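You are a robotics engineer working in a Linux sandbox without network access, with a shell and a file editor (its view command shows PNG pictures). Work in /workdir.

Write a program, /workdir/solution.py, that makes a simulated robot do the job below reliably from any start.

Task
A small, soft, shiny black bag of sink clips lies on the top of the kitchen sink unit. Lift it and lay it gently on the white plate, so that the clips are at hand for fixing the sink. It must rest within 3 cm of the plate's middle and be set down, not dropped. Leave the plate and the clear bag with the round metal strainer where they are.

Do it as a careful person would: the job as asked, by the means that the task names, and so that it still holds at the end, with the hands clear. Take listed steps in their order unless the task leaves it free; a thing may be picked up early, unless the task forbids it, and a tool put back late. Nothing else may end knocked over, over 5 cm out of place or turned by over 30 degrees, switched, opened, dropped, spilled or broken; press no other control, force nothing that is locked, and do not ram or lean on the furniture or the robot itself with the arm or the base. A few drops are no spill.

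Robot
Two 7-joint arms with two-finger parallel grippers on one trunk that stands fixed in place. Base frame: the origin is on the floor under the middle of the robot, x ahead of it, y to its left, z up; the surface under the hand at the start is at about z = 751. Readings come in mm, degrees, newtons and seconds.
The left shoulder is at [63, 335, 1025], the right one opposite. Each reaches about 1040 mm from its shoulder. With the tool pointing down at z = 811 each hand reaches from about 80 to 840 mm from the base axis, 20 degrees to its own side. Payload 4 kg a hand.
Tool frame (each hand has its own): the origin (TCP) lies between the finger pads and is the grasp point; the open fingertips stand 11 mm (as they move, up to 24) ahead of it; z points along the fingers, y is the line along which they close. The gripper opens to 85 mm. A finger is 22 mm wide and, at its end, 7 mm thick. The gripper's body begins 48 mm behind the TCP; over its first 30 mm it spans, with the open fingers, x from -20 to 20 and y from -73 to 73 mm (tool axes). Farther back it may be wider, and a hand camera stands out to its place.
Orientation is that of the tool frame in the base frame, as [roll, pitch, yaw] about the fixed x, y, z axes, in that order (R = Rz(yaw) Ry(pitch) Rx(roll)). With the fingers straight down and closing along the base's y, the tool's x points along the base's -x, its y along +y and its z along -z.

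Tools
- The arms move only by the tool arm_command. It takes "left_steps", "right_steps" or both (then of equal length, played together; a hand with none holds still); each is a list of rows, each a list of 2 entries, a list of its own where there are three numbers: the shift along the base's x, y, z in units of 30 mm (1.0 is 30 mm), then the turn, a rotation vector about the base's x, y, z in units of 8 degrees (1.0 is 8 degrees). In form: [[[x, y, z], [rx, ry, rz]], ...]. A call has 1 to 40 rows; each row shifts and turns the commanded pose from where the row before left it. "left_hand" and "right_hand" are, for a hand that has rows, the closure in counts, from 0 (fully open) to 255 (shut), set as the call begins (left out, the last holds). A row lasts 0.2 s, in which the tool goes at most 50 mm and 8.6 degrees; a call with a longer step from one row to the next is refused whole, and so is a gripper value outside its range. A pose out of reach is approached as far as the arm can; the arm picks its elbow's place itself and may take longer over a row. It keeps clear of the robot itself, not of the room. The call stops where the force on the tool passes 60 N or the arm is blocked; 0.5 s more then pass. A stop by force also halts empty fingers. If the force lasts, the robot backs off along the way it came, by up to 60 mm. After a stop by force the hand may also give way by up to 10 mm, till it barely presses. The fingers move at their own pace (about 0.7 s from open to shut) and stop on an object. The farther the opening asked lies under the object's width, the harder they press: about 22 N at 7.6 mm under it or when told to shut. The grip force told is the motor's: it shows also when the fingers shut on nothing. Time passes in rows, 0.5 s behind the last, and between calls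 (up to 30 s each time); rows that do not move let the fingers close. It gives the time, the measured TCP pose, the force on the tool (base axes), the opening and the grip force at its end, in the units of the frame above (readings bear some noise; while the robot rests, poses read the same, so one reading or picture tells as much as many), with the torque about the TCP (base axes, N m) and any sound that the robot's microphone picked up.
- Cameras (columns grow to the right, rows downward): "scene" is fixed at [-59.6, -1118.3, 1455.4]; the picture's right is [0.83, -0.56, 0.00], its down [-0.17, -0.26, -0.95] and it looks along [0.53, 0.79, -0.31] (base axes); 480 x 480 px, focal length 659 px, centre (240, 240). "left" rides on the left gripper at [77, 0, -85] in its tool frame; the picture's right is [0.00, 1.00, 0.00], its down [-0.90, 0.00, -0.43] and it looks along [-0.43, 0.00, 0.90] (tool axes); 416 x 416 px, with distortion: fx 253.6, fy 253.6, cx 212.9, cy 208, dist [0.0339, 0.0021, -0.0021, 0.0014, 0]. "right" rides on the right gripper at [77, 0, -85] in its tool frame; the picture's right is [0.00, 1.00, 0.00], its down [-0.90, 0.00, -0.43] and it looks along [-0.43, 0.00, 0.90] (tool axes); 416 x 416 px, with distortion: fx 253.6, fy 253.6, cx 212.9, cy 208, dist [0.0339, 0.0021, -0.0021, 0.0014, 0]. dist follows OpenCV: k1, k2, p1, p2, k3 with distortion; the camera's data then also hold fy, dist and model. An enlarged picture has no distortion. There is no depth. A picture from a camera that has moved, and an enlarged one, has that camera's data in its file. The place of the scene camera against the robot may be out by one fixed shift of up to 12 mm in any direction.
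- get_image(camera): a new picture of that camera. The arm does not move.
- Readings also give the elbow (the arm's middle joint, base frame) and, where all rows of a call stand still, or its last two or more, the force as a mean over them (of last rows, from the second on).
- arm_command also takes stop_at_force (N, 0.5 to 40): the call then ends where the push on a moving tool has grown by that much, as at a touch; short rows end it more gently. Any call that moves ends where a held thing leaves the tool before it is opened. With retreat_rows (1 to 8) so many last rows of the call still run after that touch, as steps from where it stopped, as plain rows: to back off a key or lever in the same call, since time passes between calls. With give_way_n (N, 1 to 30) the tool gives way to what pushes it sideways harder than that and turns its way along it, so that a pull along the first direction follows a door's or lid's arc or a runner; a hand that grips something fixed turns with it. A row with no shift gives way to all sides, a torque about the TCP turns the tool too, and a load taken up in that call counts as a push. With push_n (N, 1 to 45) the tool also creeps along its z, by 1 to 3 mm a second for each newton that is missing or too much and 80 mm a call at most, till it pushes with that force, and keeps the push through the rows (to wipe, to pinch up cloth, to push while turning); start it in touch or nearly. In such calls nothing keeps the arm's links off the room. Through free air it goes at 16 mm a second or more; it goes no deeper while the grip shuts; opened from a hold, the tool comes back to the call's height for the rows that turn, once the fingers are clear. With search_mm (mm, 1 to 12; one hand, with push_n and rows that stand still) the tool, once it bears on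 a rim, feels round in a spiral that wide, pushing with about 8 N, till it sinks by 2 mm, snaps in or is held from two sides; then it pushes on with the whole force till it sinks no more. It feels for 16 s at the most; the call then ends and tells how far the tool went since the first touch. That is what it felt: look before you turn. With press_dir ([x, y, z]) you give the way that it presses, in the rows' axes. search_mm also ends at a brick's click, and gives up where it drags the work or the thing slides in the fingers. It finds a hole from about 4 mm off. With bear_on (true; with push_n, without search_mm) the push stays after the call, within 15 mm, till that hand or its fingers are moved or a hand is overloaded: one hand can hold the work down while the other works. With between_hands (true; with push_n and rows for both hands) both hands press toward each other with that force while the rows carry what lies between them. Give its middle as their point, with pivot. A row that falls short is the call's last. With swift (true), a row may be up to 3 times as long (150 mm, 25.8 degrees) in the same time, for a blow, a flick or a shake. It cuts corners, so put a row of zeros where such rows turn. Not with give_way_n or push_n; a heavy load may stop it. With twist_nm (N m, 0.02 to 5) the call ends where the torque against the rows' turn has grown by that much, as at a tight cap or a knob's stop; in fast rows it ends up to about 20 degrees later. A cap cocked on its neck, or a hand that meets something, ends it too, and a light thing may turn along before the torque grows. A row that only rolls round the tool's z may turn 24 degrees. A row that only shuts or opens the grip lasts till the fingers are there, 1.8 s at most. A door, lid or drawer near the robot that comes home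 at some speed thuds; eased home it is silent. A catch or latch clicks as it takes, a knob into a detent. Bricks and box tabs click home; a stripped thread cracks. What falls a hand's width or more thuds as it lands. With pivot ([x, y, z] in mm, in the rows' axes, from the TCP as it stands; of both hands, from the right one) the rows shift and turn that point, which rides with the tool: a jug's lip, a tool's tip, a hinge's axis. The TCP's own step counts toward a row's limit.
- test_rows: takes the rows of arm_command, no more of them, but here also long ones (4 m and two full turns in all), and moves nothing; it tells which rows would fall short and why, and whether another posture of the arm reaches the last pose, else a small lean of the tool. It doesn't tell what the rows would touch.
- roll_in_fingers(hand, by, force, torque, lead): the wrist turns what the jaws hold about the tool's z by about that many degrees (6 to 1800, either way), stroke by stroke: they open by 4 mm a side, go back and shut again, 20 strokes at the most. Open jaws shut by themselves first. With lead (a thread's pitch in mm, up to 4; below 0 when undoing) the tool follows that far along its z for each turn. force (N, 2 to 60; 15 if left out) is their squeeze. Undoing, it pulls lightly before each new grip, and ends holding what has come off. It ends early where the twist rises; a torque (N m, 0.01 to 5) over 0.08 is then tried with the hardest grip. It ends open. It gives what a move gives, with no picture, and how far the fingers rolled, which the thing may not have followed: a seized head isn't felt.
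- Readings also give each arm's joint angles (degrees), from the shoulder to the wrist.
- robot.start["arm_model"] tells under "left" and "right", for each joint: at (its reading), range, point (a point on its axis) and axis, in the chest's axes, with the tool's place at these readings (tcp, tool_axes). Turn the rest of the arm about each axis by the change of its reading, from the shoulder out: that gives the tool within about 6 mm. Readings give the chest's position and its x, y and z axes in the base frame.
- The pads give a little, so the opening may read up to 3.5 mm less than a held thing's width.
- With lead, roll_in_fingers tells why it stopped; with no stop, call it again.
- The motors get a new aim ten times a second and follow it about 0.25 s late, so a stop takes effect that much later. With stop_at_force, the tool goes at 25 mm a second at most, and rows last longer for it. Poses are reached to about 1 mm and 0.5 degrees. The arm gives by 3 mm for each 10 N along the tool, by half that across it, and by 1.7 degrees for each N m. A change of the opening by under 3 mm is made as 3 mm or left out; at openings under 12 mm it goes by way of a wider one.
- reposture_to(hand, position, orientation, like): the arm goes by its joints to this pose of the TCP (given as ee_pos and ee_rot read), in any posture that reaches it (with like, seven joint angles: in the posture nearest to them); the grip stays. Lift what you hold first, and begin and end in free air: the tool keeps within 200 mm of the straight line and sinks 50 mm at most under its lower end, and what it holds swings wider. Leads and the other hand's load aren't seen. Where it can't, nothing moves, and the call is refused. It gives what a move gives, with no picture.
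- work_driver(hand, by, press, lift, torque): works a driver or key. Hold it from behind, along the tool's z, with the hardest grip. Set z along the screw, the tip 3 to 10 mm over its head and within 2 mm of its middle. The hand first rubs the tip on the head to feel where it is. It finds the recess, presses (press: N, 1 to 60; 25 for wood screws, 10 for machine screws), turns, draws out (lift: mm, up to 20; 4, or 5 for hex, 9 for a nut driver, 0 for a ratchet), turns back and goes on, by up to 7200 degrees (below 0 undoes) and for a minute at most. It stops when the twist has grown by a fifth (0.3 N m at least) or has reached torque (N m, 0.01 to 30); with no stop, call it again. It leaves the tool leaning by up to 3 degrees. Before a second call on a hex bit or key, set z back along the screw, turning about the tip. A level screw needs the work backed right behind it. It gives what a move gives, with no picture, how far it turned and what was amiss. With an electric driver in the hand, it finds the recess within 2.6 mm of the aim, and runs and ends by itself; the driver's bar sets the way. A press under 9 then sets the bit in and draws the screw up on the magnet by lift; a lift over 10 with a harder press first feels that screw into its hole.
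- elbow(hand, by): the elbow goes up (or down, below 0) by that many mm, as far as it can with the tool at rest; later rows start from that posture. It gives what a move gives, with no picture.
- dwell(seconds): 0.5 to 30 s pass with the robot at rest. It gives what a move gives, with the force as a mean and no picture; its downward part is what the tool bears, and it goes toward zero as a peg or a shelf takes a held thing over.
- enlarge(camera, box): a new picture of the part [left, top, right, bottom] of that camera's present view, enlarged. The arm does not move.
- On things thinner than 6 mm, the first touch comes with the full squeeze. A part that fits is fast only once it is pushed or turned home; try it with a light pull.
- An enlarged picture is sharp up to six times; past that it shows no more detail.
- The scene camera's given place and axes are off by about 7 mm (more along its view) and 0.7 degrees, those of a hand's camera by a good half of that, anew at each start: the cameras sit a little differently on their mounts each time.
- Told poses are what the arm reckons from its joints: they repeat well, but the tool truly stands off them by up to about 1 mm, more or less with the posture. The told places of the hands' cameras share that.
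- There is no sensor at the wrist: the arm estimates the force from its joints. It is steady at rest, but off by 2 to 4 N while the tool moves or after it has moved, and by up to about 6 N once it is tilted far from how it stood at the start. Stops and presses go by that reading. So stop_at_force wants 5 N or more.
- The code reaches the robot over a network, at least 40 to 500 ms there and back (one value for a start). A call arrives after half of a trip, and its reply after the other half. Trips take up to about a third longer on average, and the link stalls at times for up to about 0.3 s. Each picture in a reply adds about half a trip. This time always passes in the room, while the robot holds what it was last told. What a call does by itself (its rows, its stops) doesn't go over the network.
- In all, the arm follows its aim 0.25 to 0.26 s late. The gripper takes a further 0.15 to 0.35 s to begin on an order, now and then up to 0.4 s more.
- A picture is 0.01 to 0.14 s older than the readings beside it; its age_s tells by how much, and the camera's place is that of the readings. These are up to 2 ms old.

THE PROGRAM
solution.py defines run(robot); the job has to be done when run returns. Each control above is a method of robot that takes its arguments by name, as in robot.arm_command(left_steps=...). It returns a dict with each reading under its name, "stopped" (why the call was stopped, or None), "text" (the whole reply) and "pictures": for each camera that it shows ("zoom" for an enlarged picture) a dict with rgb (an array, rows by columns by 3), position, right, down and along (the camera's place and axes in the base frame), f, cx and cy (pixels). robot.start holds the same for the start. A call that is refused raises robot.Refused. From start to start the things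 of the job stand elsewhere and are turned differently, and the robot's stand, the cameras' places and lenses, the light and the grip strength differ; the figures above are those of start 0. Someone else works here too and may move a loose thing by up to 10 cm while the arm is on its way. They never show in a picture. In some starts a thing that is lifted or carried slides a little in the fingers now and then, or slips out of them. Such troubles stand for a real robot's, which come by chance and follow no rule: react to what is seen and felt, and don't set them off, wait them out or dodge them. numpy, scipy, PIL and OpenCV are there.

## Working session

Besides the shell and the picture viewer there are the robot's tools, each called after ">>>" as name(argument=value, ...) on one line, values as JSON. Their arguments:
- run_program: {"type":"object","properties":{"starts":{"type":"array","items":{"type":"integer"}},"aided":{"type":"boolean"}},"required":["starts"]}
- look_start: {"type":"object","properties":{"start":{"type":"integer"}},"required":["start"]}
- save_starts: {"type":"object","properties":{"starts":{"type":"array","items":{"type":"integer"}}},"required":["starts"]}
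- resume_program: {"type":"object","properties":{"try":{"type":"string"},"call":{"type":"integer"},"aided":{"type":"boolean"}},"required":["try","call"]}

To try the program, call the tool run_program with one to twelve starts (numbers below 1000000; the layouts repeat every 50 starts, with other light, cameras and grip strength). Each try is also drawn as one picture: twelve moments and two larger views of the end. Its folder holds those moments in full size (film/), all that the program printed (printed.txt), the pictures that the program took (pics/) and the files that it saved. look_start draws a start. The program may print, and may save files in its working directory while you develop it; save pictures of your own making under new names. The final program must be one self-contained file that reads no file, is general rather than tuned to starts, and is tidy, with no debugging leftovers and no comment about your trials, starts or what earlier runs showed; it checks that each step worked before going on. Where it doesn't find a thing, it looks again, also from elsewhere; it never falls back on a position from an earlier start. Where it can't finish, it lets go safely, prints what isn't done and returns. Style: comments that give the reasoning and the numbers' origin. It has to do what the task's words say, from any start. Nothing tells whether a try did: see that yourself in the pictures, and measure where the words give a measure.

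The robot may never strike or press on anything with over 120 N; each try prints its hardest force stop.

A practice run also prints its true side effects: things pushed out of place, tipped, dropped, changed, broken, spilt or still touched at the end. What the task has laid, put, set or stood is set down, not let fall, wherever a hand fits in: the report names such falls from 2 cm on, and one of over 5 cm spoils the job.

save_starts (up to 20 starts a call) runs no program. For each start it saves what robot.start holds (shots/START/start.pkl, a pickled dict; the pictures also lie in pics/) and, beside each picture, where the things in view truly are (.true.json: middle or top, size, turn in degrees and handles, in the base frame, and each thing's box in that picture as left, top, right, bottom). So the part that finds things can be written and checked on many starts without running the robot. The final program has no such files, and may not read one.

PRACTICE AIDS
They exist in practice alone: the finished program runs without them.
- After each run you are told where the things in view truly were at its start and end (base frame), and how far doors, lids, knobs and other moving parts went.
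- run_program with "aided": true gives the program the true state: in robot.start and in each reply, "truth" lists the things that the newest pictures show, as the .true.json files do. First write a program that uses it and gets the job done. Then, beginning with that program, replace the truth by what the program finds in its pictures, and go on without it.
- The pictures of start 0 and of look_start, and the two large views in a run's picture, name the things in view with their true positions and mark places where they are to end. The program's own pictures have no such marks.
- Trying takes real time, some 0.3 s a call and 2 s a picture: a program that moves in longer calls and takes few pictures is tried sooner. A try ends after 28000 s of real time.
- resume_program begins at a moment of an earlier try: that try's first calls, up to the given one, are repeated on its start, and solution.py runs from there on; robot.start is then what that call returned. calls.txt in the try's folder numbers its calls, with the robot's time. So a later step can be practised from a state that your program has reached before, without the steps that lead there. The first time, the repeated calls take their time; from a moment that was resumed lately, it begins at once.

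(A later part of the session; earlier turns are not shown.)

View /workdir/dev/m1.png

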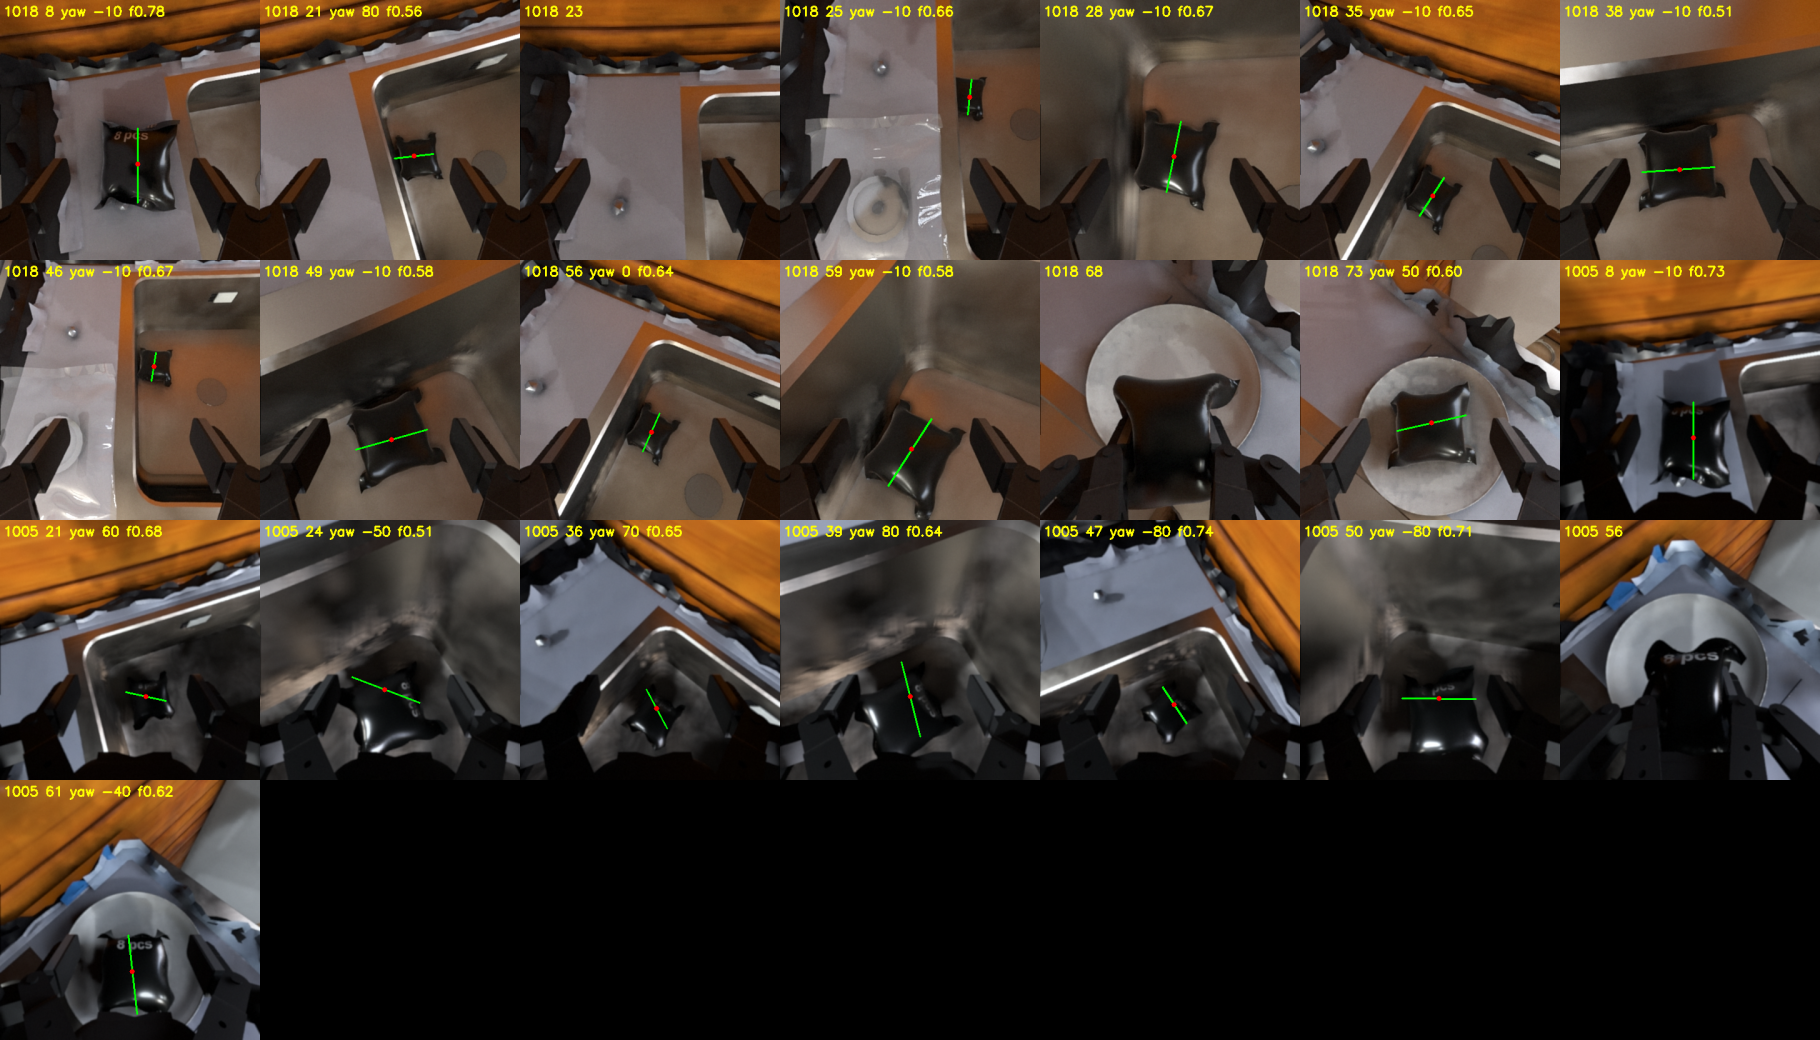

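```bash
cd /workdir && cat -n dev/sol.py
```

```text
     1	"""Lay the black bag of sink clips on the white plate.
     2	
     3	The hand cameras find the basin (which places the walls and the cabinet), the plate and the bag.
     4	The left hand takes the bag with a light grip, carries it low, lowers it till it touches the plate,
     5	and then measures where it lies.  Whatever went wrong on the way leads to a new look and a new grip.
     6	
     7	Units are mm, degrees and newtons, in the robot's base frame.
     8	"""
     9	import itertools
    10	from collections import namedtuple
    11	
    12	import cv2
    13	import numpy as np
    14	from scipy.spatial.transform import Rotation
    15	
    16	# The sink unit, as measured.  The robot may stand anywhere square before it, so heights are
    17	# absolute, while x and y count from the middle of the basin, which is found in the pictures.
    18	WORKTOP_Z = 917.0
    19	BASIN_FLOOR_Z = 751.0
    20	BASIN_HALF = 222.0
    21	BASIN_CORNER = 35.0
    22	STEEL_RIM_HALF = (240.0, 256.0)
    23	BACK_WALL_X = 294.0
    24	LEFT_WALL_Y = 488.0
    25	CABINET_FRONT_X = -41.0
    26	CABINET_UNDERSIDE_Z = 1385.0
    27	PLAIN_X = (-270.0, 240.0)  # the worktop inside the crumpled black film that runs round its edge
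    28	PLAIN_Y = (-470.0, 405.0)
    29	
    30	# The things, as measured.
    31	PLATE_RADIUS = 100.0
    32	PLATE_RIM_Z = WORKTOP_Z + 20
    33	PLATE_FLOOR_Z = WORKTOP_Z + 5
    34	BAG_HALF = (46.0, 39.0, 30.0)  # length, width, height: only the width fits the 85 mm jaws freely
    35	
    36	# The left arm.  Upper arm and forearm add up to 735 mm; 20 mm less keeps the elbow bent.
    37	SHOULDER = np.array([63.0, 335.0, 1025.0])
    38	WRIST_BEHIND_TCP = 310.0
    39	WRIST_REACH = 715.0
    40	LEAST_LEAN = 35  # a hand that leans at least this much keeps its wrist well below the cabinet
    41	
    42	# Boxes (x, y and z ranges in the tool frame) round the open hand, for keeping it off the furniture.
    43	HAND_BOXES = [((-11, 11), (-50, 50), (-48, 11)),  # fingers
    44	              ((-20, 20), (-73, 73), (-78, -48)),  # knuckles
    45	              ((-70, 95), (-25, 25), (-120, -78)),  # camera, and the box opposite it
    46	              ((40, 95), (-45, 45), (-190, -150)),  # sensor housing on the flange
    47	              ((-40, 40), (-40, 40), (-345, -78))]  # body and wrist
    48	HELD_BAG_BOXES = [((-30, 30), (-18, 18), (-50, 25)), ((22, 38), (-44, 44), (20, 35))]
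    49	
    50	BAG_HANG = 45.0  # a pinched bag reaches this far below the TCP
    51	CARRY_Z = PLATE_RIM_Z + BAG_HANG + 30  # low, so that a bag that slips has not far to fall
    52	LOOK_HEIGHT = 95.0  # from this far above the bag's middle the camera sees all of it between the fingers
    53	LOOK_Z = PLATE_FLOOR_Z + BAG_HALF[2] + LOOK_HEIGHT
    54	
    55	# Closures for gaps of 38, 27 and 15 mm.  The first pinches the bag with about 10 N; empty jaws read 0.
    56	CLOSURES = (140, 175, 210)
    57	HOLDING_FORCE = 4.0
    58	
    59	# The bag fits its template with 0.45 to 0.9, shadows and the black film with up to 0.5.
    60	LEAST_FIT, SURE_FIT = 0.42, 0.55
    61	
    62	# The task allows 30 mm, and the bag's middle is seen to about 10 mm.
    63	ALLOWED_OFFSET = 30.0 - 10.0
    64	ATTEMPTS = 5
    65	
    66	Bag = namedtuple("Bag", "position yaw fit")
    67	
    68	
    69	class Slipped(Exception):
    70	    """The fingers missed or lost the bag."""
    71	
    72	
    73	class Blocked(Exception):
    74	    """An arm did not get where it was sent."""
    75	
    76	    def __init__(self, side, position):
    77	        super().__init__(f"the {side} hand didn't get to {np.round(position)}")
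    78	
    79	
    80	class Unfinished(Exception):
    81	    """The job can't be done."""
    82	
    83	
    84	# ---------------------------------------------------------------- geometry
    85	
    86	def corners(box):
    87	    return np.array(list(itertools.product(*box)), float)
    88	
    89	
    90	def orientation(heading, lean, roll=0):
    91	    """Fingers down, leaning by `lean` towards `heading`; with no roll the camera is on the far side."""
    92	    return Rotation.from_euler("ZYX", [heading, -lean, 180], degrees=True) * Rotation.from_euler("z", roll, degrees=True)
    93	
    94	
    95	def direction(heading):
    96	    return np.array([np.cos(np.radians(heading)), np.sin(np.radians(heading)), 0])
    97	
    98	
    99	def bearing(position):
   100	    """The direction from the left shoulder to a place."""
   101	    x, y = np.asarray(position[:2]) - SHOULDER[:2]
   102	    return np.degrees(np.arctan2(y, x))
   103	
   104	
   105	def in_reach(position, rotation):
   106	    wrist = position - rotation.apply([0, 0, WRIST_BEHIND_TCP])
   107	    return np.linalg.norm(wrist - SHOULDER) <= WRIST_REACH
   108	
   109	
   110	def lean_for(place):
   111	    """The least lean with which the left hand gets above a place: leaning brings the wrist nearer."""
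   112	    for lean in range(LEAST_LEAN, 66):
   113	        if in_reach(np.append(place[:2], LOOK_Z), orientation(bearing(place), lean)):
   114	            return lean
   115	    raise Unfinished(f"{np.round(place)} is out of the left arm's reach")
   116	
   117	
   118	def pointing_at(place):
   119	    return orientation(bearing(place), lean_for(place))
   120	
   121	
   122	def clearance(basin, plate, points):
   123	    """The least distance from any of the points to the furniture or the plate, which may overhang the basin."""
   124	    x, y, z = (points - [*basin, 0]).T
   125	    in_basin = np.minimum(BASIN_HALF - np.maximum(abs(x), abs(y)), z - BASIN_FLOOR_Z)
   126	    return np.min([BACK_WALL_X - x, LEFT_WALL_Y - y, np.maximum(z - WORKTOP_Z, in_basin),
   127	                   np.maximum(CABINET_FRONT_X - x, CABINET_UNDERSIDE_Z - z),
   128	                   np.maximum(np.linalg.norm(points[:, :2] - plate, axis=1) - PLATE_RADIUS, z - PLATE_FLOOR_Z)])
   129	
   130	
   131	def plan_grasp(basin, plate, bag):
   132	    """The best pose in which the hand can go straight down to the bag and up again.
   133	
   134	    In the open that is across the bag's middle, with the lean that the plate calls for, so that the
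   135	    bag arrives there level.  Near a wall the hand may have to stand more upright, roll, or take the
   136	    bag off its middle, by so little that the fingers are still on it.
   137	    """
   138	    def cost(choice):
   139	        heading, lean, roll, shift = choice
   140	        skew = abs((heading - roll - bag.yaw + 90) % 180 - 90)
   141	        # Along the bag is about as good as 25 degrees askew, since its seams give way.
   142	        return (min(skew, 90 - skew + 25) + abs(lean - wanted_lean) / 2 + abs(heading - straight) / 5
   143	                + abs(roll) / 2 + 2 * abs(shift))
   144	
   145	    hand = np.vstack([corners((x, y, np.linspace(*z, 1 + (z[1] - z[0]) // 15))) for x, y, z in HAND_BOXES])
   146	    straight, wanted_lean = 5 * round(bearing(bag.position) / 5), lean_for(plate)
   147	    # These ranges keep the wrist off its joint limits.
   148	    choices = itertools.product(range(straight - 40, straight + 81, 5), range(wanted_lean + 20, -16, -5),
   149	                                range(-90, 91, 15), (0, -20, 20, -32, 32))
   150	    for heading, lean, roll, shift in sorted(choices, key=cost):
   151	        rotation = orientation(heading, lean, roll)
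   152	        bottom = bag.position + shift * direction(heading - roll)
   153	        top = np.append(bottom[:2], max(CARRY_Z, bottom[2] + LOOK_HEIGHT))
   154	        level = abs(rotation.apply([0, 1, 0])[2]) < 0.25  # one open finger is at most 20 mm lower
   155	        if level and all(in_reach(end, rotation) and clearance(basin, plate, end + rotation.apply(hand)) >= 8
   156	                         for end in (bottom, top)):
   157	            return bottom, rotation
   158	    raise Unfinished("it lies where the hand doesn't fit")
   159	
   160	
   161	# ---------------------------------------------------------------- vision
   162	
   163	def project(picture, points):
   164	    """The pixels of points in the base frame, and which of the points are before the lens."""
   165	    offset = points - picture["position"]
   166	    depth = offset @ picture["along"]
   167	    x, y = (offset @ picture[axis] / np.maximum(depth, 1.0) for axis in ("right", "down"))
   168	    k1, k2, p1, p2, k3 = picture.get("dist", np.zeros(5))
   169	    r2 = x * x + y * y
   170	    radial = 1 + r2 * (k1 + r2 * (k2 + r2 * k3))
   171	    u = x * radial + 2 * p1 * x * y + p2 * (r2 + 2 * x * x)
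   172	    v = y * radial + p1 * (r2 + 2 * y * y) + 2 * p2 * x * y
   173	    pixels = np.stack([picture["cx"] + picture["f"] * u, picture["cy"] + picture.get("fy", picture["f"]) * v], axis=-1)
   174	    return pixels - 0.5, (depth > 1) & (r2 < 2)  # r2 is 1.4 in the picture's corners
   175	
   176	
   177	def unhidden(picture, position, rotation, opening):
   178	    """The mask of pixels not covered by the camera's own fingers, or by the bag that they hold."""
   179	    inner = opening / 2
   180	    boxes = [((-25, 25), (-35, 35), (-78, -55))] + (HELD_BAG_BOXES if opening < 70 else [])
   181	    for side in (-1, 1):
   182	        boxes += [((-11, 11), (inner * side, (inner + 7) * side), (-28, 11)),
   183	                  ((-13, 13), ((inner - 5) * side, (inner + 20) * side), (-70, -28)),
   184	                  ((-8, 8), (inner * side, 70 * side), (-78, -45 if opening > 70 else -32))]
   185	    mask = np.zeros(picture["rgb"].shape[:2], np.uint8)
   186	    mask[3:-3, 3:-3] = 1
   187	    pinhole = dict(picture, dist=np.zeros(5))  # the lens model doesn't hold outside the picture
   188	    for box in boxes:
   189	        pixels, _ = project(pinhole, position + rotation.apply(corners(box)))
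   190	        hull = cv2.convexHull(np.round(pixels).astype(np.int32))
   191	        cv2.fillConvexPoly(mask, hull, 0)
   192	        cv2.polylines(mask, [hull], True, 0, 20)  # 10 pixels of margin for the camera's mounting error
   193	    return mask
   194	
   195	
   196	class TopView:
   197	    """A picture redrawn as seen from straight above, true to scale for things at the height z."""
   198	
   199	    def __init__(self, picture, z, centre, half, step=2.5):
   200	        self.eye, self.z, self.step = picture["position"], z, step
   201	        self.xy = np.stack(np.meshgrid(*[np.arange(c - h, c + h, step) for c, h in zip(centre, half)],
   202	                                       indexing="ij"), axis=-1)
   203	        pixels, ahead = project(picture, np.insert(self.xy, 2, z, axis=-1))
   204	        pixels = np.where(ahead[..., None], pixels, -1).astype(np.float32)
   205	        self.rgb = cv2.remap(picture["rgb"].astype(np.float32), pixels, None, cv2.INTER_LINEAR,
   206	                             borderMode=cv2.BORDER_REPLICATE)
   207	        self.valid = cv2.remap(picture["unhidden"], pixels, None, cv2.INTER_NEAREST) > 0
   208	
   209	    def seen_at(self, z):
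   210	        """Where the line of sight through each cell meets the height z."""
   211	        return self.eye[:2] + (self.xy - self.eye[:2]) * (self.eye[2] - z) / (self.eye[2] - self.z)
   212	
   213	    def disc(self, radius):
   214	        return cv2.getStructuringElement(cv2.MORPH_ELLIPSE, (2 * round(radius / self.step) + 1,) * 2)
   215	
   216	
   217	def outline(half_x, half_y, corner, spacing):
   218	    """Rows of (x, y, normal's x, normal's y) along a rectangle with rounded corners."""
   219	    flat_x, flat_y = half_x - corner, half_y - corner
   220	    quarter = [(half_x, y, 1, 0) for y in np.arange(spacing / 2, flat_y, spacing)]
   221	    quarter += [(x, half_y, 0, 1) for x in np.arange(spacing / 2, flat_x, spacing)]
   222	    quarter += [(flat_x + corner * np.cos(a), flat_y + corner * np.sin(a), np.cos(a), np.sin(a))
   223	                for a in np.arange(spacing / 2, corner * np.pi / 2, spacing) / max(corner, 1)]
   224	    return np.vstack([np.multiply(quarter, (sx, sy, sx, sy)) for sx in (-1, 1) for sy in (-1, 1)])
   225	
   226	
   227	def fit_outline(views, points, least_score):
   228	    """The best place for an outline, or None if it scores under `least_score`.
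   229	
   230	    A point votes where an edge runs its way, however faint, so the light's strength and colour
   231	    don't matter.  Clutter earns up to 0.4 a point by chance; the score is what lies above that.
   232	    """
   233	    votes = seen = 0
   234	    for view in views:
   235	        logs = cv2.GaussianBlur(np.log(view.rgb + 15), (0, 0), 2.0 / view.step)
   236	        gx, gy = np.gradient(logs, view.step, axis=(0, 1))
   237	        xx, xy, yy = (cv2.GaussianBlur(np.mean(product, axis=2), (0, 0), 1.5 / view.step)
   238	                      for product in (gx * gx, gx * gy, gy * gy))
   239	        total = xx + yy + 0.002 ** 2  # a slope under 0.2 % a mm is the camera's grain
   240	        valid = view.valid.astype(np.float32)
   241	        for x, y, nx, ny in points:
   242	            # The sixth power halves the vote of an edge that is 20 degrees off.
   243	            edge = ((nx * nx * xx + 2 * nx * ny * xy + ny * ny * yy) / total).astype(np.float32) ** 6
   244	            shift = np.float32([[1, 0, -y / view.step], [0, 1, -x / view.step]])
   245	            votes = votes + cv2.warpAffine(edge * valid, shift, valid.shape[::-1])
   246	            seen = seen + cv2.warpAffine(valid, shift, valid.shape[::-1])
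   247	    score = (votes - 0.4 * seen) / len(points)
   248	    best = np.unravel_index(np.argmax(score), score.shape)
   249	    return views[0].xy[best] if score[best] >= least_score else None
   250	
   251	
   252	def see_basin(pictures):
   253	    """The middle of the basin, by its opening and its steel rim together, or None."""
   254	    views = [TopView(picture, WORKTOP_Z, (570, 30), (450, 450), step=3.0) for picture in pictures]
   255	    points = np.vstack([outline(BASIN_HALF, BASIN_HALF, BASIN_CORNER, 16), outline(*STEEL_RIM_HALF, 0, 16)])
   256	    return fit_outline(views, points, least_score=0.2)
   257	
   258	
   259	def see_plate(picture, near, within=(150, 150), least_score=0.1):
   260	    """The middle of the plate, by its rim, or None.
   261	
   262	    A whole rim scores about 0.5 and half a rim 0.15, clutter 0.1 in a wide view and 0.07 in a close one.
   263	    """
   264	    view = TopView(picture, PLATE_RIM_Z, near, np.add(within, PLATE_RADIUS), step=2.0)
   265	    return fit_outline([view], outline(PLATE_RADIUS, PLATE_RADIUS, PLATE_RADIUS, 8), least_score)
   266	
   267	
   268	def outside_bag(offset, yaw):
   269	    """How far each (x, y) offset from a bag's middle lies outside its footprint; below 0 it is inside."""
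   270	    return np.maximum(abs(offset @ direction(yaw)[:2]) - BAG_HALF[0], abs(offset @ direction(yaw + 90)[:2]) - BAG_HALF[1])
   271	
   272	
   273	def bag_filter(yaw, step):
   274	    """Gives the mean over the bag's footprint, less the mean over a 20 mm band round it."""
< truncated lines 276-334 >
...g(view, plain, off_basin(view.xy) > -20)
   334	
   335	    view = TopView(picture, BASIN_FLOOR_Z + BAG_HALF[2], basin, (300, 300))
   336	    plain = (off_basin(view.seen_at(BASIN_FLOOR_Z)) < -12) & (off_basin(view.seen_at(WORKTOP_Z)) < -7)
   337	    in_basin = fit_bag(view, plain, off_basin(view.xy) < -20)
   338	    bag = best_of([on_top, in_basin])
   339	    return recentred(picture, bag) if bag else None
   340	
   341	
   342	# ---------------------------------------------------------------- the arms
   343	
   344	class Arm:
   345	    """One arm with its hand, its camera and its latest readings."""
   346	
   347	    def __init__(self, robot, side):
   348	        self.robot, self.side = robot, side
   349	        self.closure = 0
   350	        self.read(robot.start)
   351	        self.aim = self.position, self.rotation  # rows count from the pose last commanded
   352	
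   353	    def read(self, reply):
   354	        self.position = np.array(reply[f"{self.side}_ee_pos"])
   355	        self.rotation = Rotation.from_euler("xyz", reply[f"{self.side}_ee_rot"], degrees=True)
   356	        self.opening = reply[f"{self.side}_gripper_width"]
   357	        self.grip_force = reply[f"{self.side}_grip_force"]
   358	
   359	    def look(self, reply=None):
   360	        picture = (reply or self.robot.get_image(camera=self.side))["pictures"][self.side]
   361	        return dict(picture, unhidden=unhidden(picture, self.position, self.rotation, self.opening))
   362	
   363	    def try_move(self, position, rotation=None, step=40.0, least_rows=1, **options):
   364	        """Go straight to a pose at `step` mm a row (0.2 s).  Tells whether it got there."""
   365	        rotation = self.aim[1] if rotation is None else rotation
   366	        shift, turn = position - self.aim[0], (rotation * self.aim[1].inv()).as_rotvec(degrees=True)
   367	        count = int(np.clip(np.ceil(max(np.linalg.norm(shift) / step, np.linalg.norm(turn) / 8)), least_rows, 40))
   368	        rows = [[(shift / count / 30).tolist(), (turn / count / 8).tolist()]] * count
   369	        reply = self.robot.arm_command(**{f"{self.side}_steps": rows, f"{self.side}_hand": self.closure}, **options)
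   370	        self.read(reply)
   371	        arrived = not reply["stopped"] and self.is_at(position)
   372	        self.aim = (position, rotation) if arrived else (self.position, self.rotation)
   373	        return arrived
   374	
   375	    def move(self, position, rotation=None, step=40.0, **options):
   376	        if not self.try_move(position, rotation, step, **options):
   377	            raise Blocked(self.side, position)
   378	
   379	    def reposture(self, position, rotation, joints):
   380	        reply = self.robot.reposture_to(hand=self.side, position=list(position), like=joints,
   381	                                        orientation=rotation.as_euler("xyz", degrees=True).tolist())
   382	        self.read(reply)
   383	        self.aim = self.position, self.rotation
   384	        if reply["stopped"] or not self.is_at(position):
   385	            raise Blocked(self.side, position)
   386	
   387	    def is_at(self, position):
   388	        # A pose out of reach gives no stop.  One in reach is met to 1 mm, or 6 mm under a light load.
   389	        return np.linalg.norm(position - self.position) < 10
   390	
   391	    def at_height(self, z):
   392	        return np.array([*self.aim[0][:2], z])
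   393	
   394	    def set_fingers(self, closure, rise=0.0):
   395	        """Five rows give the fingers the second that they need."""
   396	        self.closure = closure
   397	        self.try_move(self.aim[0] + [0, 0, rise], least_rows=5)
   398	
   399	    def holds(self):
   400	        """Whether the bag is in the fingers.  Where it has slid to a thinner part, they follow it."""
   401	        for closure in CLOSURES:
   402	            if 0 < self.closure < closure and self.grip_force < HOLDING_FORCE:
   403	                self.set_fingers(closure)
   404	        return self.closure > 0 and self.grip_force >= HOLDING_FORCE
   405	
   406	
   407	# ---------------------------------------------------------------- the job
   408	
   409	class Job:
   410	    def __init__(self, robot):
   411	        self.robot = robot
   412	        self.left, self.right = Arm(robot, "left"), Arm(robot, "right")
   413	        self.basin = self.plate = self.grasp = None
   414	
   415	    def do(self):
   416	        self.find_basin()
   417	        self.find_plate()
   418	        self.take_working_posture()
   419	        for _ in range(ATTEMPTS):
   420	            try:
   421	                self.pick_up()
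   422	                self.carry_to_plate()
   423	                self.set_down()
   424	                offset = self.measure_offset()
   425	                if offset <= ALLOWED_OFFSET:
   426	                    return offset
   427	                print(f"The bag lies {offset:.0f} mm from the plate's middle; taking it again.")
   428	            except Slipped as trouble:
   429	                print(f"Looking for the bag again: {trouble}.")
   430	                self.let_go()
   431	            except Blocked as trouble:
   432	                print(f"Beginning again: {trouble}.")
   433	                self.let_go()
   434	                self.take_working_posture()
   435	        raise Unfinished(f"the bag is not in the plate's middle after {ATTEMPTS} attempts")
   436	
   437	    def find_basin(self):
   438	        arms = (self.left, self.right)
   439	        self.basin = see_basin([arm.look(self.robot.start) for arm in arms])
   440	        for shift in ([-50, 50, 0], [0, -100, 0]):
   441	            if self.basin is None:
   442	                for arm in arms:
   443	                    arm.move(arm.position + shift)
   444	                self.basin = see_basin([arm.look() for arm in arms])
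   445	        if self.basin is None:
   446	            raise Unfinished("the sink was not found")
   447	
   448	    def find_plate(self):
   449	        """Find the plate with the right camera, then park that hand out of the left one's way."""
   450	        for x, y, z, lean in ((300, -340, 1180, 15), (350, -420, 1130, 25), (300, -240, 1200, 0)):
   451	            self.right.move(np.array([x, self.basin[1] + y, z]), orientation(0, lean, roll=180))
   452	            self.plate = see_plate(self.right.look(), self.basin + [0, -300], (300, 250), least_score=0.18)
   453	            if self.plate is not None:
   454	                self.right.move(np.array([270, -550, 1190]), orientation(-30, 0, roll=180))
   455	                return
   456	        raise Unfinished("the plate was not found")
   457	
   458	    def take_working_posture(self):
   459	        """Turn the left hand camera-up, so that it can lean, with the elbow away from the side wall.
   460	
   461	        The turn begins low and near the body, where the arm has room before the cabinet.
   462	        """
   463	        self.left.move(np.array([330, 180, 1110]))
   464	        self.left.reposture([520, 260, 1070], orientation(0, 45), joints=[110, 19, 116, 124, -46, 24, 36])
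   465	
   466	    def travel(self, position, rotation):
   467	        """Move the empty left hand; it goes sideways only above everything on the worktop."""
   468	        if self.left.position[2] < CARRY_Z - 5:
   469	            self.left.move(self.left.at_height(CARRY_Z))
   470	        self.left.move(np.array([*position[:2], max(position[2], CARRY_Z)]), rotation)
   471	        if position[2] < CARRY_Z:  # into the basin, whose walls may be near: a touch ends the move
   472	            self.left.move(position, step=5, stop_at_force=15)
   473	
   474	    def look_for_bag(self):
   475	        return see_bag(self.left.look(), self.basin, self.plate)
   476	
   477	    def search_bag(self):
   478	        """Look from here, then from over each part of the sink unit, the nearest first, till there is no doubt."""
   479	        places = [np.append(self.basin + xy, LOOK_Z)
   480	                  for xy in ((110, 290), (-90, 290), (60, 70), (-90, 0), (60, -110), (-130, -330), (70, -330))]
   481	        bag = self.look_for_bag()
   482	        while places and not (bag and bag.fit >= SURE_FIT):
   483	            places.sort(key=lambda place: -np.linalg.norm(place - self.left.position))
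   484	            place = places.pop()
   485	            self.travel(place, pointing_at(place))
   486	            bag = best_of([bag, self.look_for_bag()])
   487	        if bag is None:
   488	            raise Unfinished("it was not found")
   489	        return bag
   490	
   491	    def hover_over_bag(self):
   492	        """Bring the hand over the bag till it is seen right below, where its place is best known."""
   493	        bag = self.search_bag()
   494	        for _ in range(5):
   495	            position, rotation = plan_grasp(self.basin, self.plate, bag)
   496	            above = position + [0, 0, LOOK_HEIGHT]
   497	            right_below = np.linalg.norm(above - self.left.position) < 30
   498	            if not right_below or (rotation * self.left.rotation.inv()).magnitude() > np.radians(15):
   499	                self.travel(above, rotation)
   500	            if right_below:
   501	                return position, rotation
   502	            bag = self.look_for_bag() or self.search_bag()
   503	        raise Unfinished("it was never seen twice in the same place")
   504	
   505	    def pick_up(self):
   506	        left = self.left
   507	        position, rotation = self.grasp = self.hover_over_bag()
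   508	        left.move(position + [0, 0, 53], rotation, step=20)  # the fingertips are just above the bag
   509	        # The jaws brush the bag's sides as they pass; 10 N means that a finger has landed on something.
   510	        left.try_move(position - [0, 0, 2], step=5, stop_at_force=10)
   511	        if left.position[2] > position[2] + 15:
   512	            raise Slipped("the fingers didn't get round it")
   513	        left.set_fingers(CLOSURES[0], rise=10)  # the pinched bag swells, and the fingertips reach 13 mm farther
   514	        self.carry(left.at_height(CARRY_Z), step=10)
   515	
   516	    def carry(self, position, rotation=None, step=25.0):
   517	        """Move with the bag, at 125 mm/s at the most, checking the grip before and after."""
   518	        for _ in range(3):  # a bag that slides in the fingers ends the move early
   519	            arrived = self.left.holds() and self.left.try_move(position, rotation, step)
   520	            if not self.left.holds():
   521	                raise Slipped("it is not in the fingers")
   522	            if arrived:
   523	                return
   524	        raise Blocked("left", position)
   525	
   526	    def carry_before_plate(self, short):
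   527	        self.carry(np.append(self.plate, CARRY_Z) - short * direction(bearing(self.plate)), pointing_at(self.plate))
   528	
   529	    def find_plate_again(self):
   530	        """The held bag hides what is under it, so look from a little short of the plate.
   531	
   532	        From nearer, the camera's tilt error counts less; from farther, a plate that was moved shows.
   533	        """
   534	        for short in (45, 125, 200):
   535	            self.carry_before_plate(short)
   536	            plate = see_plate(self.left.look(), self.plate)
   537	            if plate is not None:
   538	                return plate
   539	        raise Unfinished("the plate was not found again")
   540	
   541	    def carry_to_plate(self):
   542	        """Someone may have moved the plate, so go on looking till two looks agree."""
   543	        for _ in range(4):
   544	            expected, self.plate = self.plate, self.find_plate_again()
   545	            if np.linalg.norm(self.plate - expected) < 20:
   546	                break
   547	        self.carry_before_plate(0)
   548	
   549	    def set_down(self):
   550	        """Lower the bag till the plate bears it, open the fingers and rise."""
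   551	        left = self.left
   552	        touch_z = PLATE_FLOOR_Z + BAG_HANG
   553	        # 5 N is the least force that the arm can tell from its own error.  That error may end the
   554	        # move early, so a stop well above the plate is tried again with a firmer touch.
   555	        for force in (5, 7, 9):
   556	            left.try_move(left.at_height(touch_z - 15), step=4, stop_at_force=force)
   557	            if not left.holds():
   558	                raise Slipped("it slid out before it was set down")
   559	            if left.position[2] < touch_z + 12:
   560	                break
   561	        left.set_fingers(0, rise=-4)  # the bag flattens as it is let go, and the hand follows it
   562	        left.move(left.at_height(LOOK_Z), step=10)
   563	
   564	    def measure_offset(self):
   565	        """The bag's distance from the plate's middle.  One picture gives both, so its errors cancel."""
   566	        for shift in ([0, 0, 0], [-30, 30, 20]):
   567	            if any(shift):
   568	                self.left.move(self.left.position + shift)
   569	            picture = self.left.look()
   570	            plate = see_plate(picture, self.plate)
   571	            bag = see_bag(picture, self.basin, self.plate)
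   572	            if plate is not None and bag:
   573	                self.plate = plate
   574	                return np.linalg.norm(bag.position[:2] - plate)
   575	        raise Slipped("it is not seen with the plate")
   576	
   577	    def let_go(self):
   578	        """Put a bag that is still held back where it came from; leave the hand open and raised."""
   579	        left = self.left
   580	        if left.holds():
   581	            position, rotation = self.grasp
   582	            left.try_move(left.at_height(CARRY_Z), step=10)
   583	            left.try_move(np.array([*position[:2], CARRY_Z]), rotation, step=25)
   584	            left.try_move(position, step=6, stop_at_force=8)
   585	        if left.closure:
   586	            left.set_fingers(0)
   587	        if left.position[2] < CARRY_Z + 30:
   588	            left.try_move(left.at_height(CARRY_Z + 30), step=15)
   589	
   590	    def draw_back(self):
   591	        """Take the hand 100 mm back towards the shoulder and a little up, clear of everything."""
   592	        self.left.try_move(self.left.position - 100 * direction(bearing(self.left.position)) + [0, 0, 30])
   593	
   594	
   595	def run(robot):
   596	    job = Job(robot)
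   597	    try:
   598	        offset = job.do()
   599	    except (Unfinished, Blocked, robot.Refused) as trouble:
   600	        job.let_go()
   601	        print(f"Not done: the bag is not laid on the plate, because {trouble}.")
   602	    else:
   603	        job.draw_back()
   604	        print(f"Done: the bag lies {offset:.0f} mm from the plate's middle.")
```

```bash
cd /workdir && cat dev/fault.py && cat dev/wrap.py && ls dev && ls
```

```text
# ---- development wrapper: logs every call and injects one fault
import pickle as _pk
FRAC = (0.05, 1)
_run = run
class _Log:
    def __init__(s, r):
        s.r = r; s.start = r.start; s.Refused = r.Refused; s.log = [('start', {}, r.start)]
        s.rng = np.random.default_rng(int(abs(r.start['left_ee_pos'][0] * 1000 + r.start['right_ee_pos'][1] * 10)))
        s.kind = s.rng.choice(KINDS); s.done = False; s.held = False; s.last = r.start
        a = s.rng.uniform(0, 2 * np.pi); s.off = s.rng.uniform(30, 95) * np.array([np.cos(a), np.sin(a), 0])
        if s.kind == 'bag': s.off = np.array([[-30, 20, 0], [0, 35, 0], [0, -35, 0], [35, 0, 0], [-40, 0, 0], [45, 30, 0]][s.rng.integers(6)], float)
        s.frac = s.rng.uniform(*FRAC)
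        print('fault', s.kind, s.off.round() if s.kind in ('bag', 'plate', 'plate2') else round(s.frac, 2))
    def do(s, n, **k):
        o = getattr(s.r, n)(**k); s.log.append((n, k, o))
        if 'left_ee_pos' in o: s.last = o
        return o
    def __getattr__(s, n):
        def call(**k):
            rows = k.get('left_steps', [])
            if not s.done and k.get('left_hand') and (s.kind == 'slip' and len(rows) > 12 and 'stop_at_force' not in k
                                                      or s.kind == 'late' and 'stop_at_force' in k
                                                      or s.kind == 'lift' and s.held):
                s.done = True; m = max(1, int(len(rows) * s.frac * (0.5 if s.kind == 'late' else 1)))
                s.do(n, **dict(k, left_steps=rows[:m]))
                s.do(n, left_steps=rows[:2] if s.kind == 'slip' else [[[0, 0, 0], [0, 0, 0]]] * 2, left_hand=0)
                s.do(n, left_steps=[[[0, 0, 0], [0, 0, 0]]] * 3, left_hand=0)
                o = s.do(n, left_steps=[[[0, 0, 0], [0, 0, 0]]] * 4, left_hand=k['left_hand'])
                return dict(o, stopped='the held thing left the tool')
            if k.get('left_hand'): s.held = True
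            if 'stop_at_force' in k and (s.kind == 'bag' or s.kind == 'plate' and s.held): s.done = True
            o = s.do(n, **k)
            if n == 'get_image' and not s.done and (s.kind == 'bag' and k['camera'] == 'left' or s.kind == 'plate' and s.held
                                                    or s.kind == 'plate2' and k['camera'] == 'right'):
                c = k['camera']; p = o['pictures'][c]
                M = {'true': p['position'].copy()}
                o = dict(o, pictures={c: dict(p, position=p['position'] + s.off, shift=s.off)})
            return o
        return call
_unh = unhidden
def unhidden(picture, position, rotation, opening):
    return _unh(picture, position + picture.get('shift', 0), rotation, opening)
def run(robot):
    L = _Log(robot)
    try: _run(L)
    finally: _pk.dump(L.log, open('log.pkl', 'wb'))


# ---- development wrapper: logs every call
import pickle as _pk
_run = run
class _Log:
    def __init__(s, r):
        s.r = r; s.start = r.start; s.Refused = r.Refused; s.log = [('start', {}, r.start)]
    def __getattr__(s, n):
        def call(**k):
            o = getattr(s.r, n)(**k); s.log.append((n, k, o)); return o
        return call
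def run(robot):
    L = _Log(robot)
    try: _run(L)
    finally: _pk.dump(L.log, open('log.pkl', 'wb'))
D.pkl
E.pkl
F.pkl
G.pkl
dump.py
dumpt.py
e1.py
e2.py
e3.py
e4.py
ends.py
ev.py
fault.py
gather.py
geo.py
kin.py
lib.py
lib2.py
logs.py
m1.png
m2.png
mk.py
mont.py
rect.py
seq.py
show.py
sol.py
sol_v1.py
summ.py
t1.py
t10.py
t11.py
t12.py
t13.py
t14.py
t15.py
t16.py
t17.py
t18.py
t19.py
t2.py
t20.py
t21.py
t22.py
t23.py
t24.py
t25.py
t26.py
t27.py
t3.py
t4.py
t5.py
t6.py
t7.py
t8.py
t9.py
vis.py
wrap.py
dev
pics
runs
shots
solution.py
start0
```

```bash
cd /workdir && sed -n 268,341p dev/sol.py && cat dev/t9.py && cat dev/dumpt.py && ls runs | tail -30
```

```text
def outside_bag(offset, yaw):
    """How far each (x, y) offset from a bag's middle lies outside its footprint; below 0 it is inside."""
    return np.maximum(abs(offset @ direction(yaw)[:2]) - BAG_HALF[0], abs(offset @ direction(yaw + 90)[:2]) - BAG_HALF[1])


def bag_filter(yaw, step):
    """Gives the mean over the bag's footprint, less the mean over a 20 mm band round it."""
    half = round(76 / step)
    outside = outside_bag(np.dstack(np.mgrid[-half:half + 1, -half:half + 1]) * step, yaw)
    body, band = np.clip(0.5 - outside / 8, 0, 1), np.clip(1 - abs(outside - 10) / 12, 0, 1)
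    return (body / body.sum() - band / band.sum()).astype(np.float32)


def fit_bag(view, plain, allowed):
    """The best dark, glinting patch of the bag's size whose middle is in `allowed`, or None.

    Darkness counts in full only before a `plain` background; elsewhere it may as well be the black
    film or a wall.
    """
    plain = plain & view.valid
    if plain.sum() * view.step ** 2 < 12000:  # under twice the bag's area: no background to judge by
        return None
    light = cv2.GaussianBlur(np.log(view.rgb[..., 1] + 5), (0, 0), 1.0)
    shade = cv2.morphologyEx(light, cv2.MORPH_OPEN, view.disc(8))  # wipes out glints and print
    # Those stand 0.55 log units or more above the bag.  A patch with none is likely a shadow, and counts half.
    weight = allowed * np.clip(cv2.dilate((light - shade) * plain, view.disc(30)) / 0.55, 0.5, 1)
    bags = []
    for shadow in (0.35, 0.75):  # how far soft and hard shadows lie below the background; the bag is darker
        dark = np.clip((np.percentile(shade[plain], 65) - shade - shadow) / 0.4, 0, 1)
        dark = np.where(plain, dark, np.where(view.valid, np.minimum(dark, 0.5), 0.4)).astype(np.float32)
        for yaw in range(-90, 90, 10):
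            fit = cv2.filter2D(dark, -1, bag_filter(yaw, view.step)) * weight
            bags.append(Bag(np.append(view.xy[np.unravel_index(fit.argmax(), fit.shape)], view.z), yaw, fit.max()))
    return best_of(bags)


def best_of(bags):
    return max((bag for bag in bags if bag and bag.fit >= LEAST_FIT), key=lambda bag: bag.fit, default=None)


def recentred(picture, bag):
    """Sheen takes from the dark patch and shadow adds to it, so also cut the bag out along its edges.

    The two ways err differently; the mean of their middles is good to about 10 mm.
    """
    view = TopView(picture, bag.position[2], bag.position[:2], (100, 100), step=1.5)
    outside = outside_bag(view.xy - bag.position[:2], bag.yaw)
    labels = np.select([outside < -15, outside < 3, (outside < 22) & view.valid],
                       [cv2.GC_FGD, cv2.GC_PR_FGD, cv2.GC_PR_BGD], cv2.GC_BGD).astype(np.uint8)
    brightened = (255 * (view.rgb / 255) ** 0.6).astype(np.uint8)  # so that edges in the shade count too
    cv2.grabCut(brightened, labels, None, None, None, 1, cv2.GC_INIT_WITH_MASK)
    middle = view.xy[np.isin(labels, (cv2.GC_FGD, cv2.GC_PR_FGD))].mean(axis=0)
    return bag._replace(position=(bag.position + [*middle, view.z]) / 2)


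def see_bag(picture, basin, plate):
    """The bag on the worktop or the plate, else on the basin's floor, or None."""
    def off_basin(xy):
        return abs(xy - basin).max(axis=-1) - BASIN_HALF

    view = TopView(picture, WORKTOP_Z + BAG_HALF[2], basin, (380, 600))
    behind = view.seen_at(WORKTOP_Z)
    x, y = np.moveaxis(behind - basin, -1, 0)
    plain = (off_basin(behind) > 3) & (PLAIN_X[0] < x) & (x < PLAIN_X[1]) & (PLAIN_Y[0] < y) & (y < PLAIN_Y[1])
    plain |= np.linalg.norm(behind - plate, axis=-1) < PLATE_RADIUS
    on_top = fit_bag(view, plain, off_basin(view.xy) > -20)

    view = TopView(picture, BASIN_FLOOR_Z + BAG_HALF[2], basin, (300, 300))
    plain = (off_basin(view.seen_at(BASIN_FLOOR_Z)) < -12) & (off_basin(view.seen_at(WORKTOP_Z)) < -7)
    in_basin = fit_bag(view, plain, off_basin(view.xy) < -20)
    bag = best_of([on_top, in_basin])
    return recentred(picture, bag) if bag else None


import sys,time; sys.path.insert(0,'dev')
from sol import *
from multiprocessing import Pool
def cell(a):
    B,pl,x,y,z,yaw=a
    bag=Bag(np.array([*(B+[x,y]),z]),yaw,1)
    try:
        p,R=plan_grasp(B,B+pl,bag); a=R.apply([0,0,1]); xx=R.apply([1,0,0])
        return '%2d@%4d y%4d s%2d'%(np.degrees(np.arccos(-a[2])),np.degrees(np.arctan2(a[1],a[0])),np.degrees(np.arctan2(xx[1],xx[0])),np.linalg.norm(p-bag.position)+.1)
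    except Unfinished: return ' '*8+'-'+' '*8
if __name__=='__main__':
  with Pool(2) as P:
    for B,pl in (([511,82],[119,-352]),([511,82],[-157,-303]),([561,-18],[33,-318]),([661,32],[-100,-333])):
      B=np.array(B,float); t=time.time(); xs=(-176,-140,-100,-50,0,50,100,140,176); print(B,pl); print('     ',' | '.join('%17d'%x for x in xs))
      for y in (180,150,100,0,-100,-150,-180):
        print('%5d'%y,' | '.join(P.map(cell,[(B,pl,x,y,781,-30) for x in xs])))
      print(time.time()-t)
import pickle,sys,numpy as np
L=pickle.load(open(sys.argv[1]+'/log.pkl','rb'))
for i,(n,k,o) in enumerate(L):
    T={x['name']:x for x in o.get('truth',[])}; tb=[T[x]['centre'] for x in ('sink clip pack','side plate') if x in T]
    if n in('get_image',): print(i,n,k,tb); continue
    h='right' if 'right_steps' in k else 'left'
    print(i,n[:6],h[0],len(k.get(h+'_steps',[])),k.get(h+'_hand'),k.get('stop_at_force',''),'t',o['clock'],o[h+'_ee_pos'],'F',o[h+'_force'],'w',o[h+'_gripper_width'],o[h+'_grip_force'],(o['stopped'] or '')[:60],[v for kk,v in o.items() if 'sound' in kk] or '',tb)
017_start901
017_start902
017_start903
017_start904
017_start905
017_start906
017_start907
017_start908
017_start909
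017_start910
018_start500
018_start600
018_start608
018_start911
018_start912
018_start913
018_start914
018_start915
018_start916
018_start917
018_start918
018_start919
019_start1000
019_start1001
019_start1002
019_start1003
019_start1005
019_start1010
019_start1016
019_start1018
```

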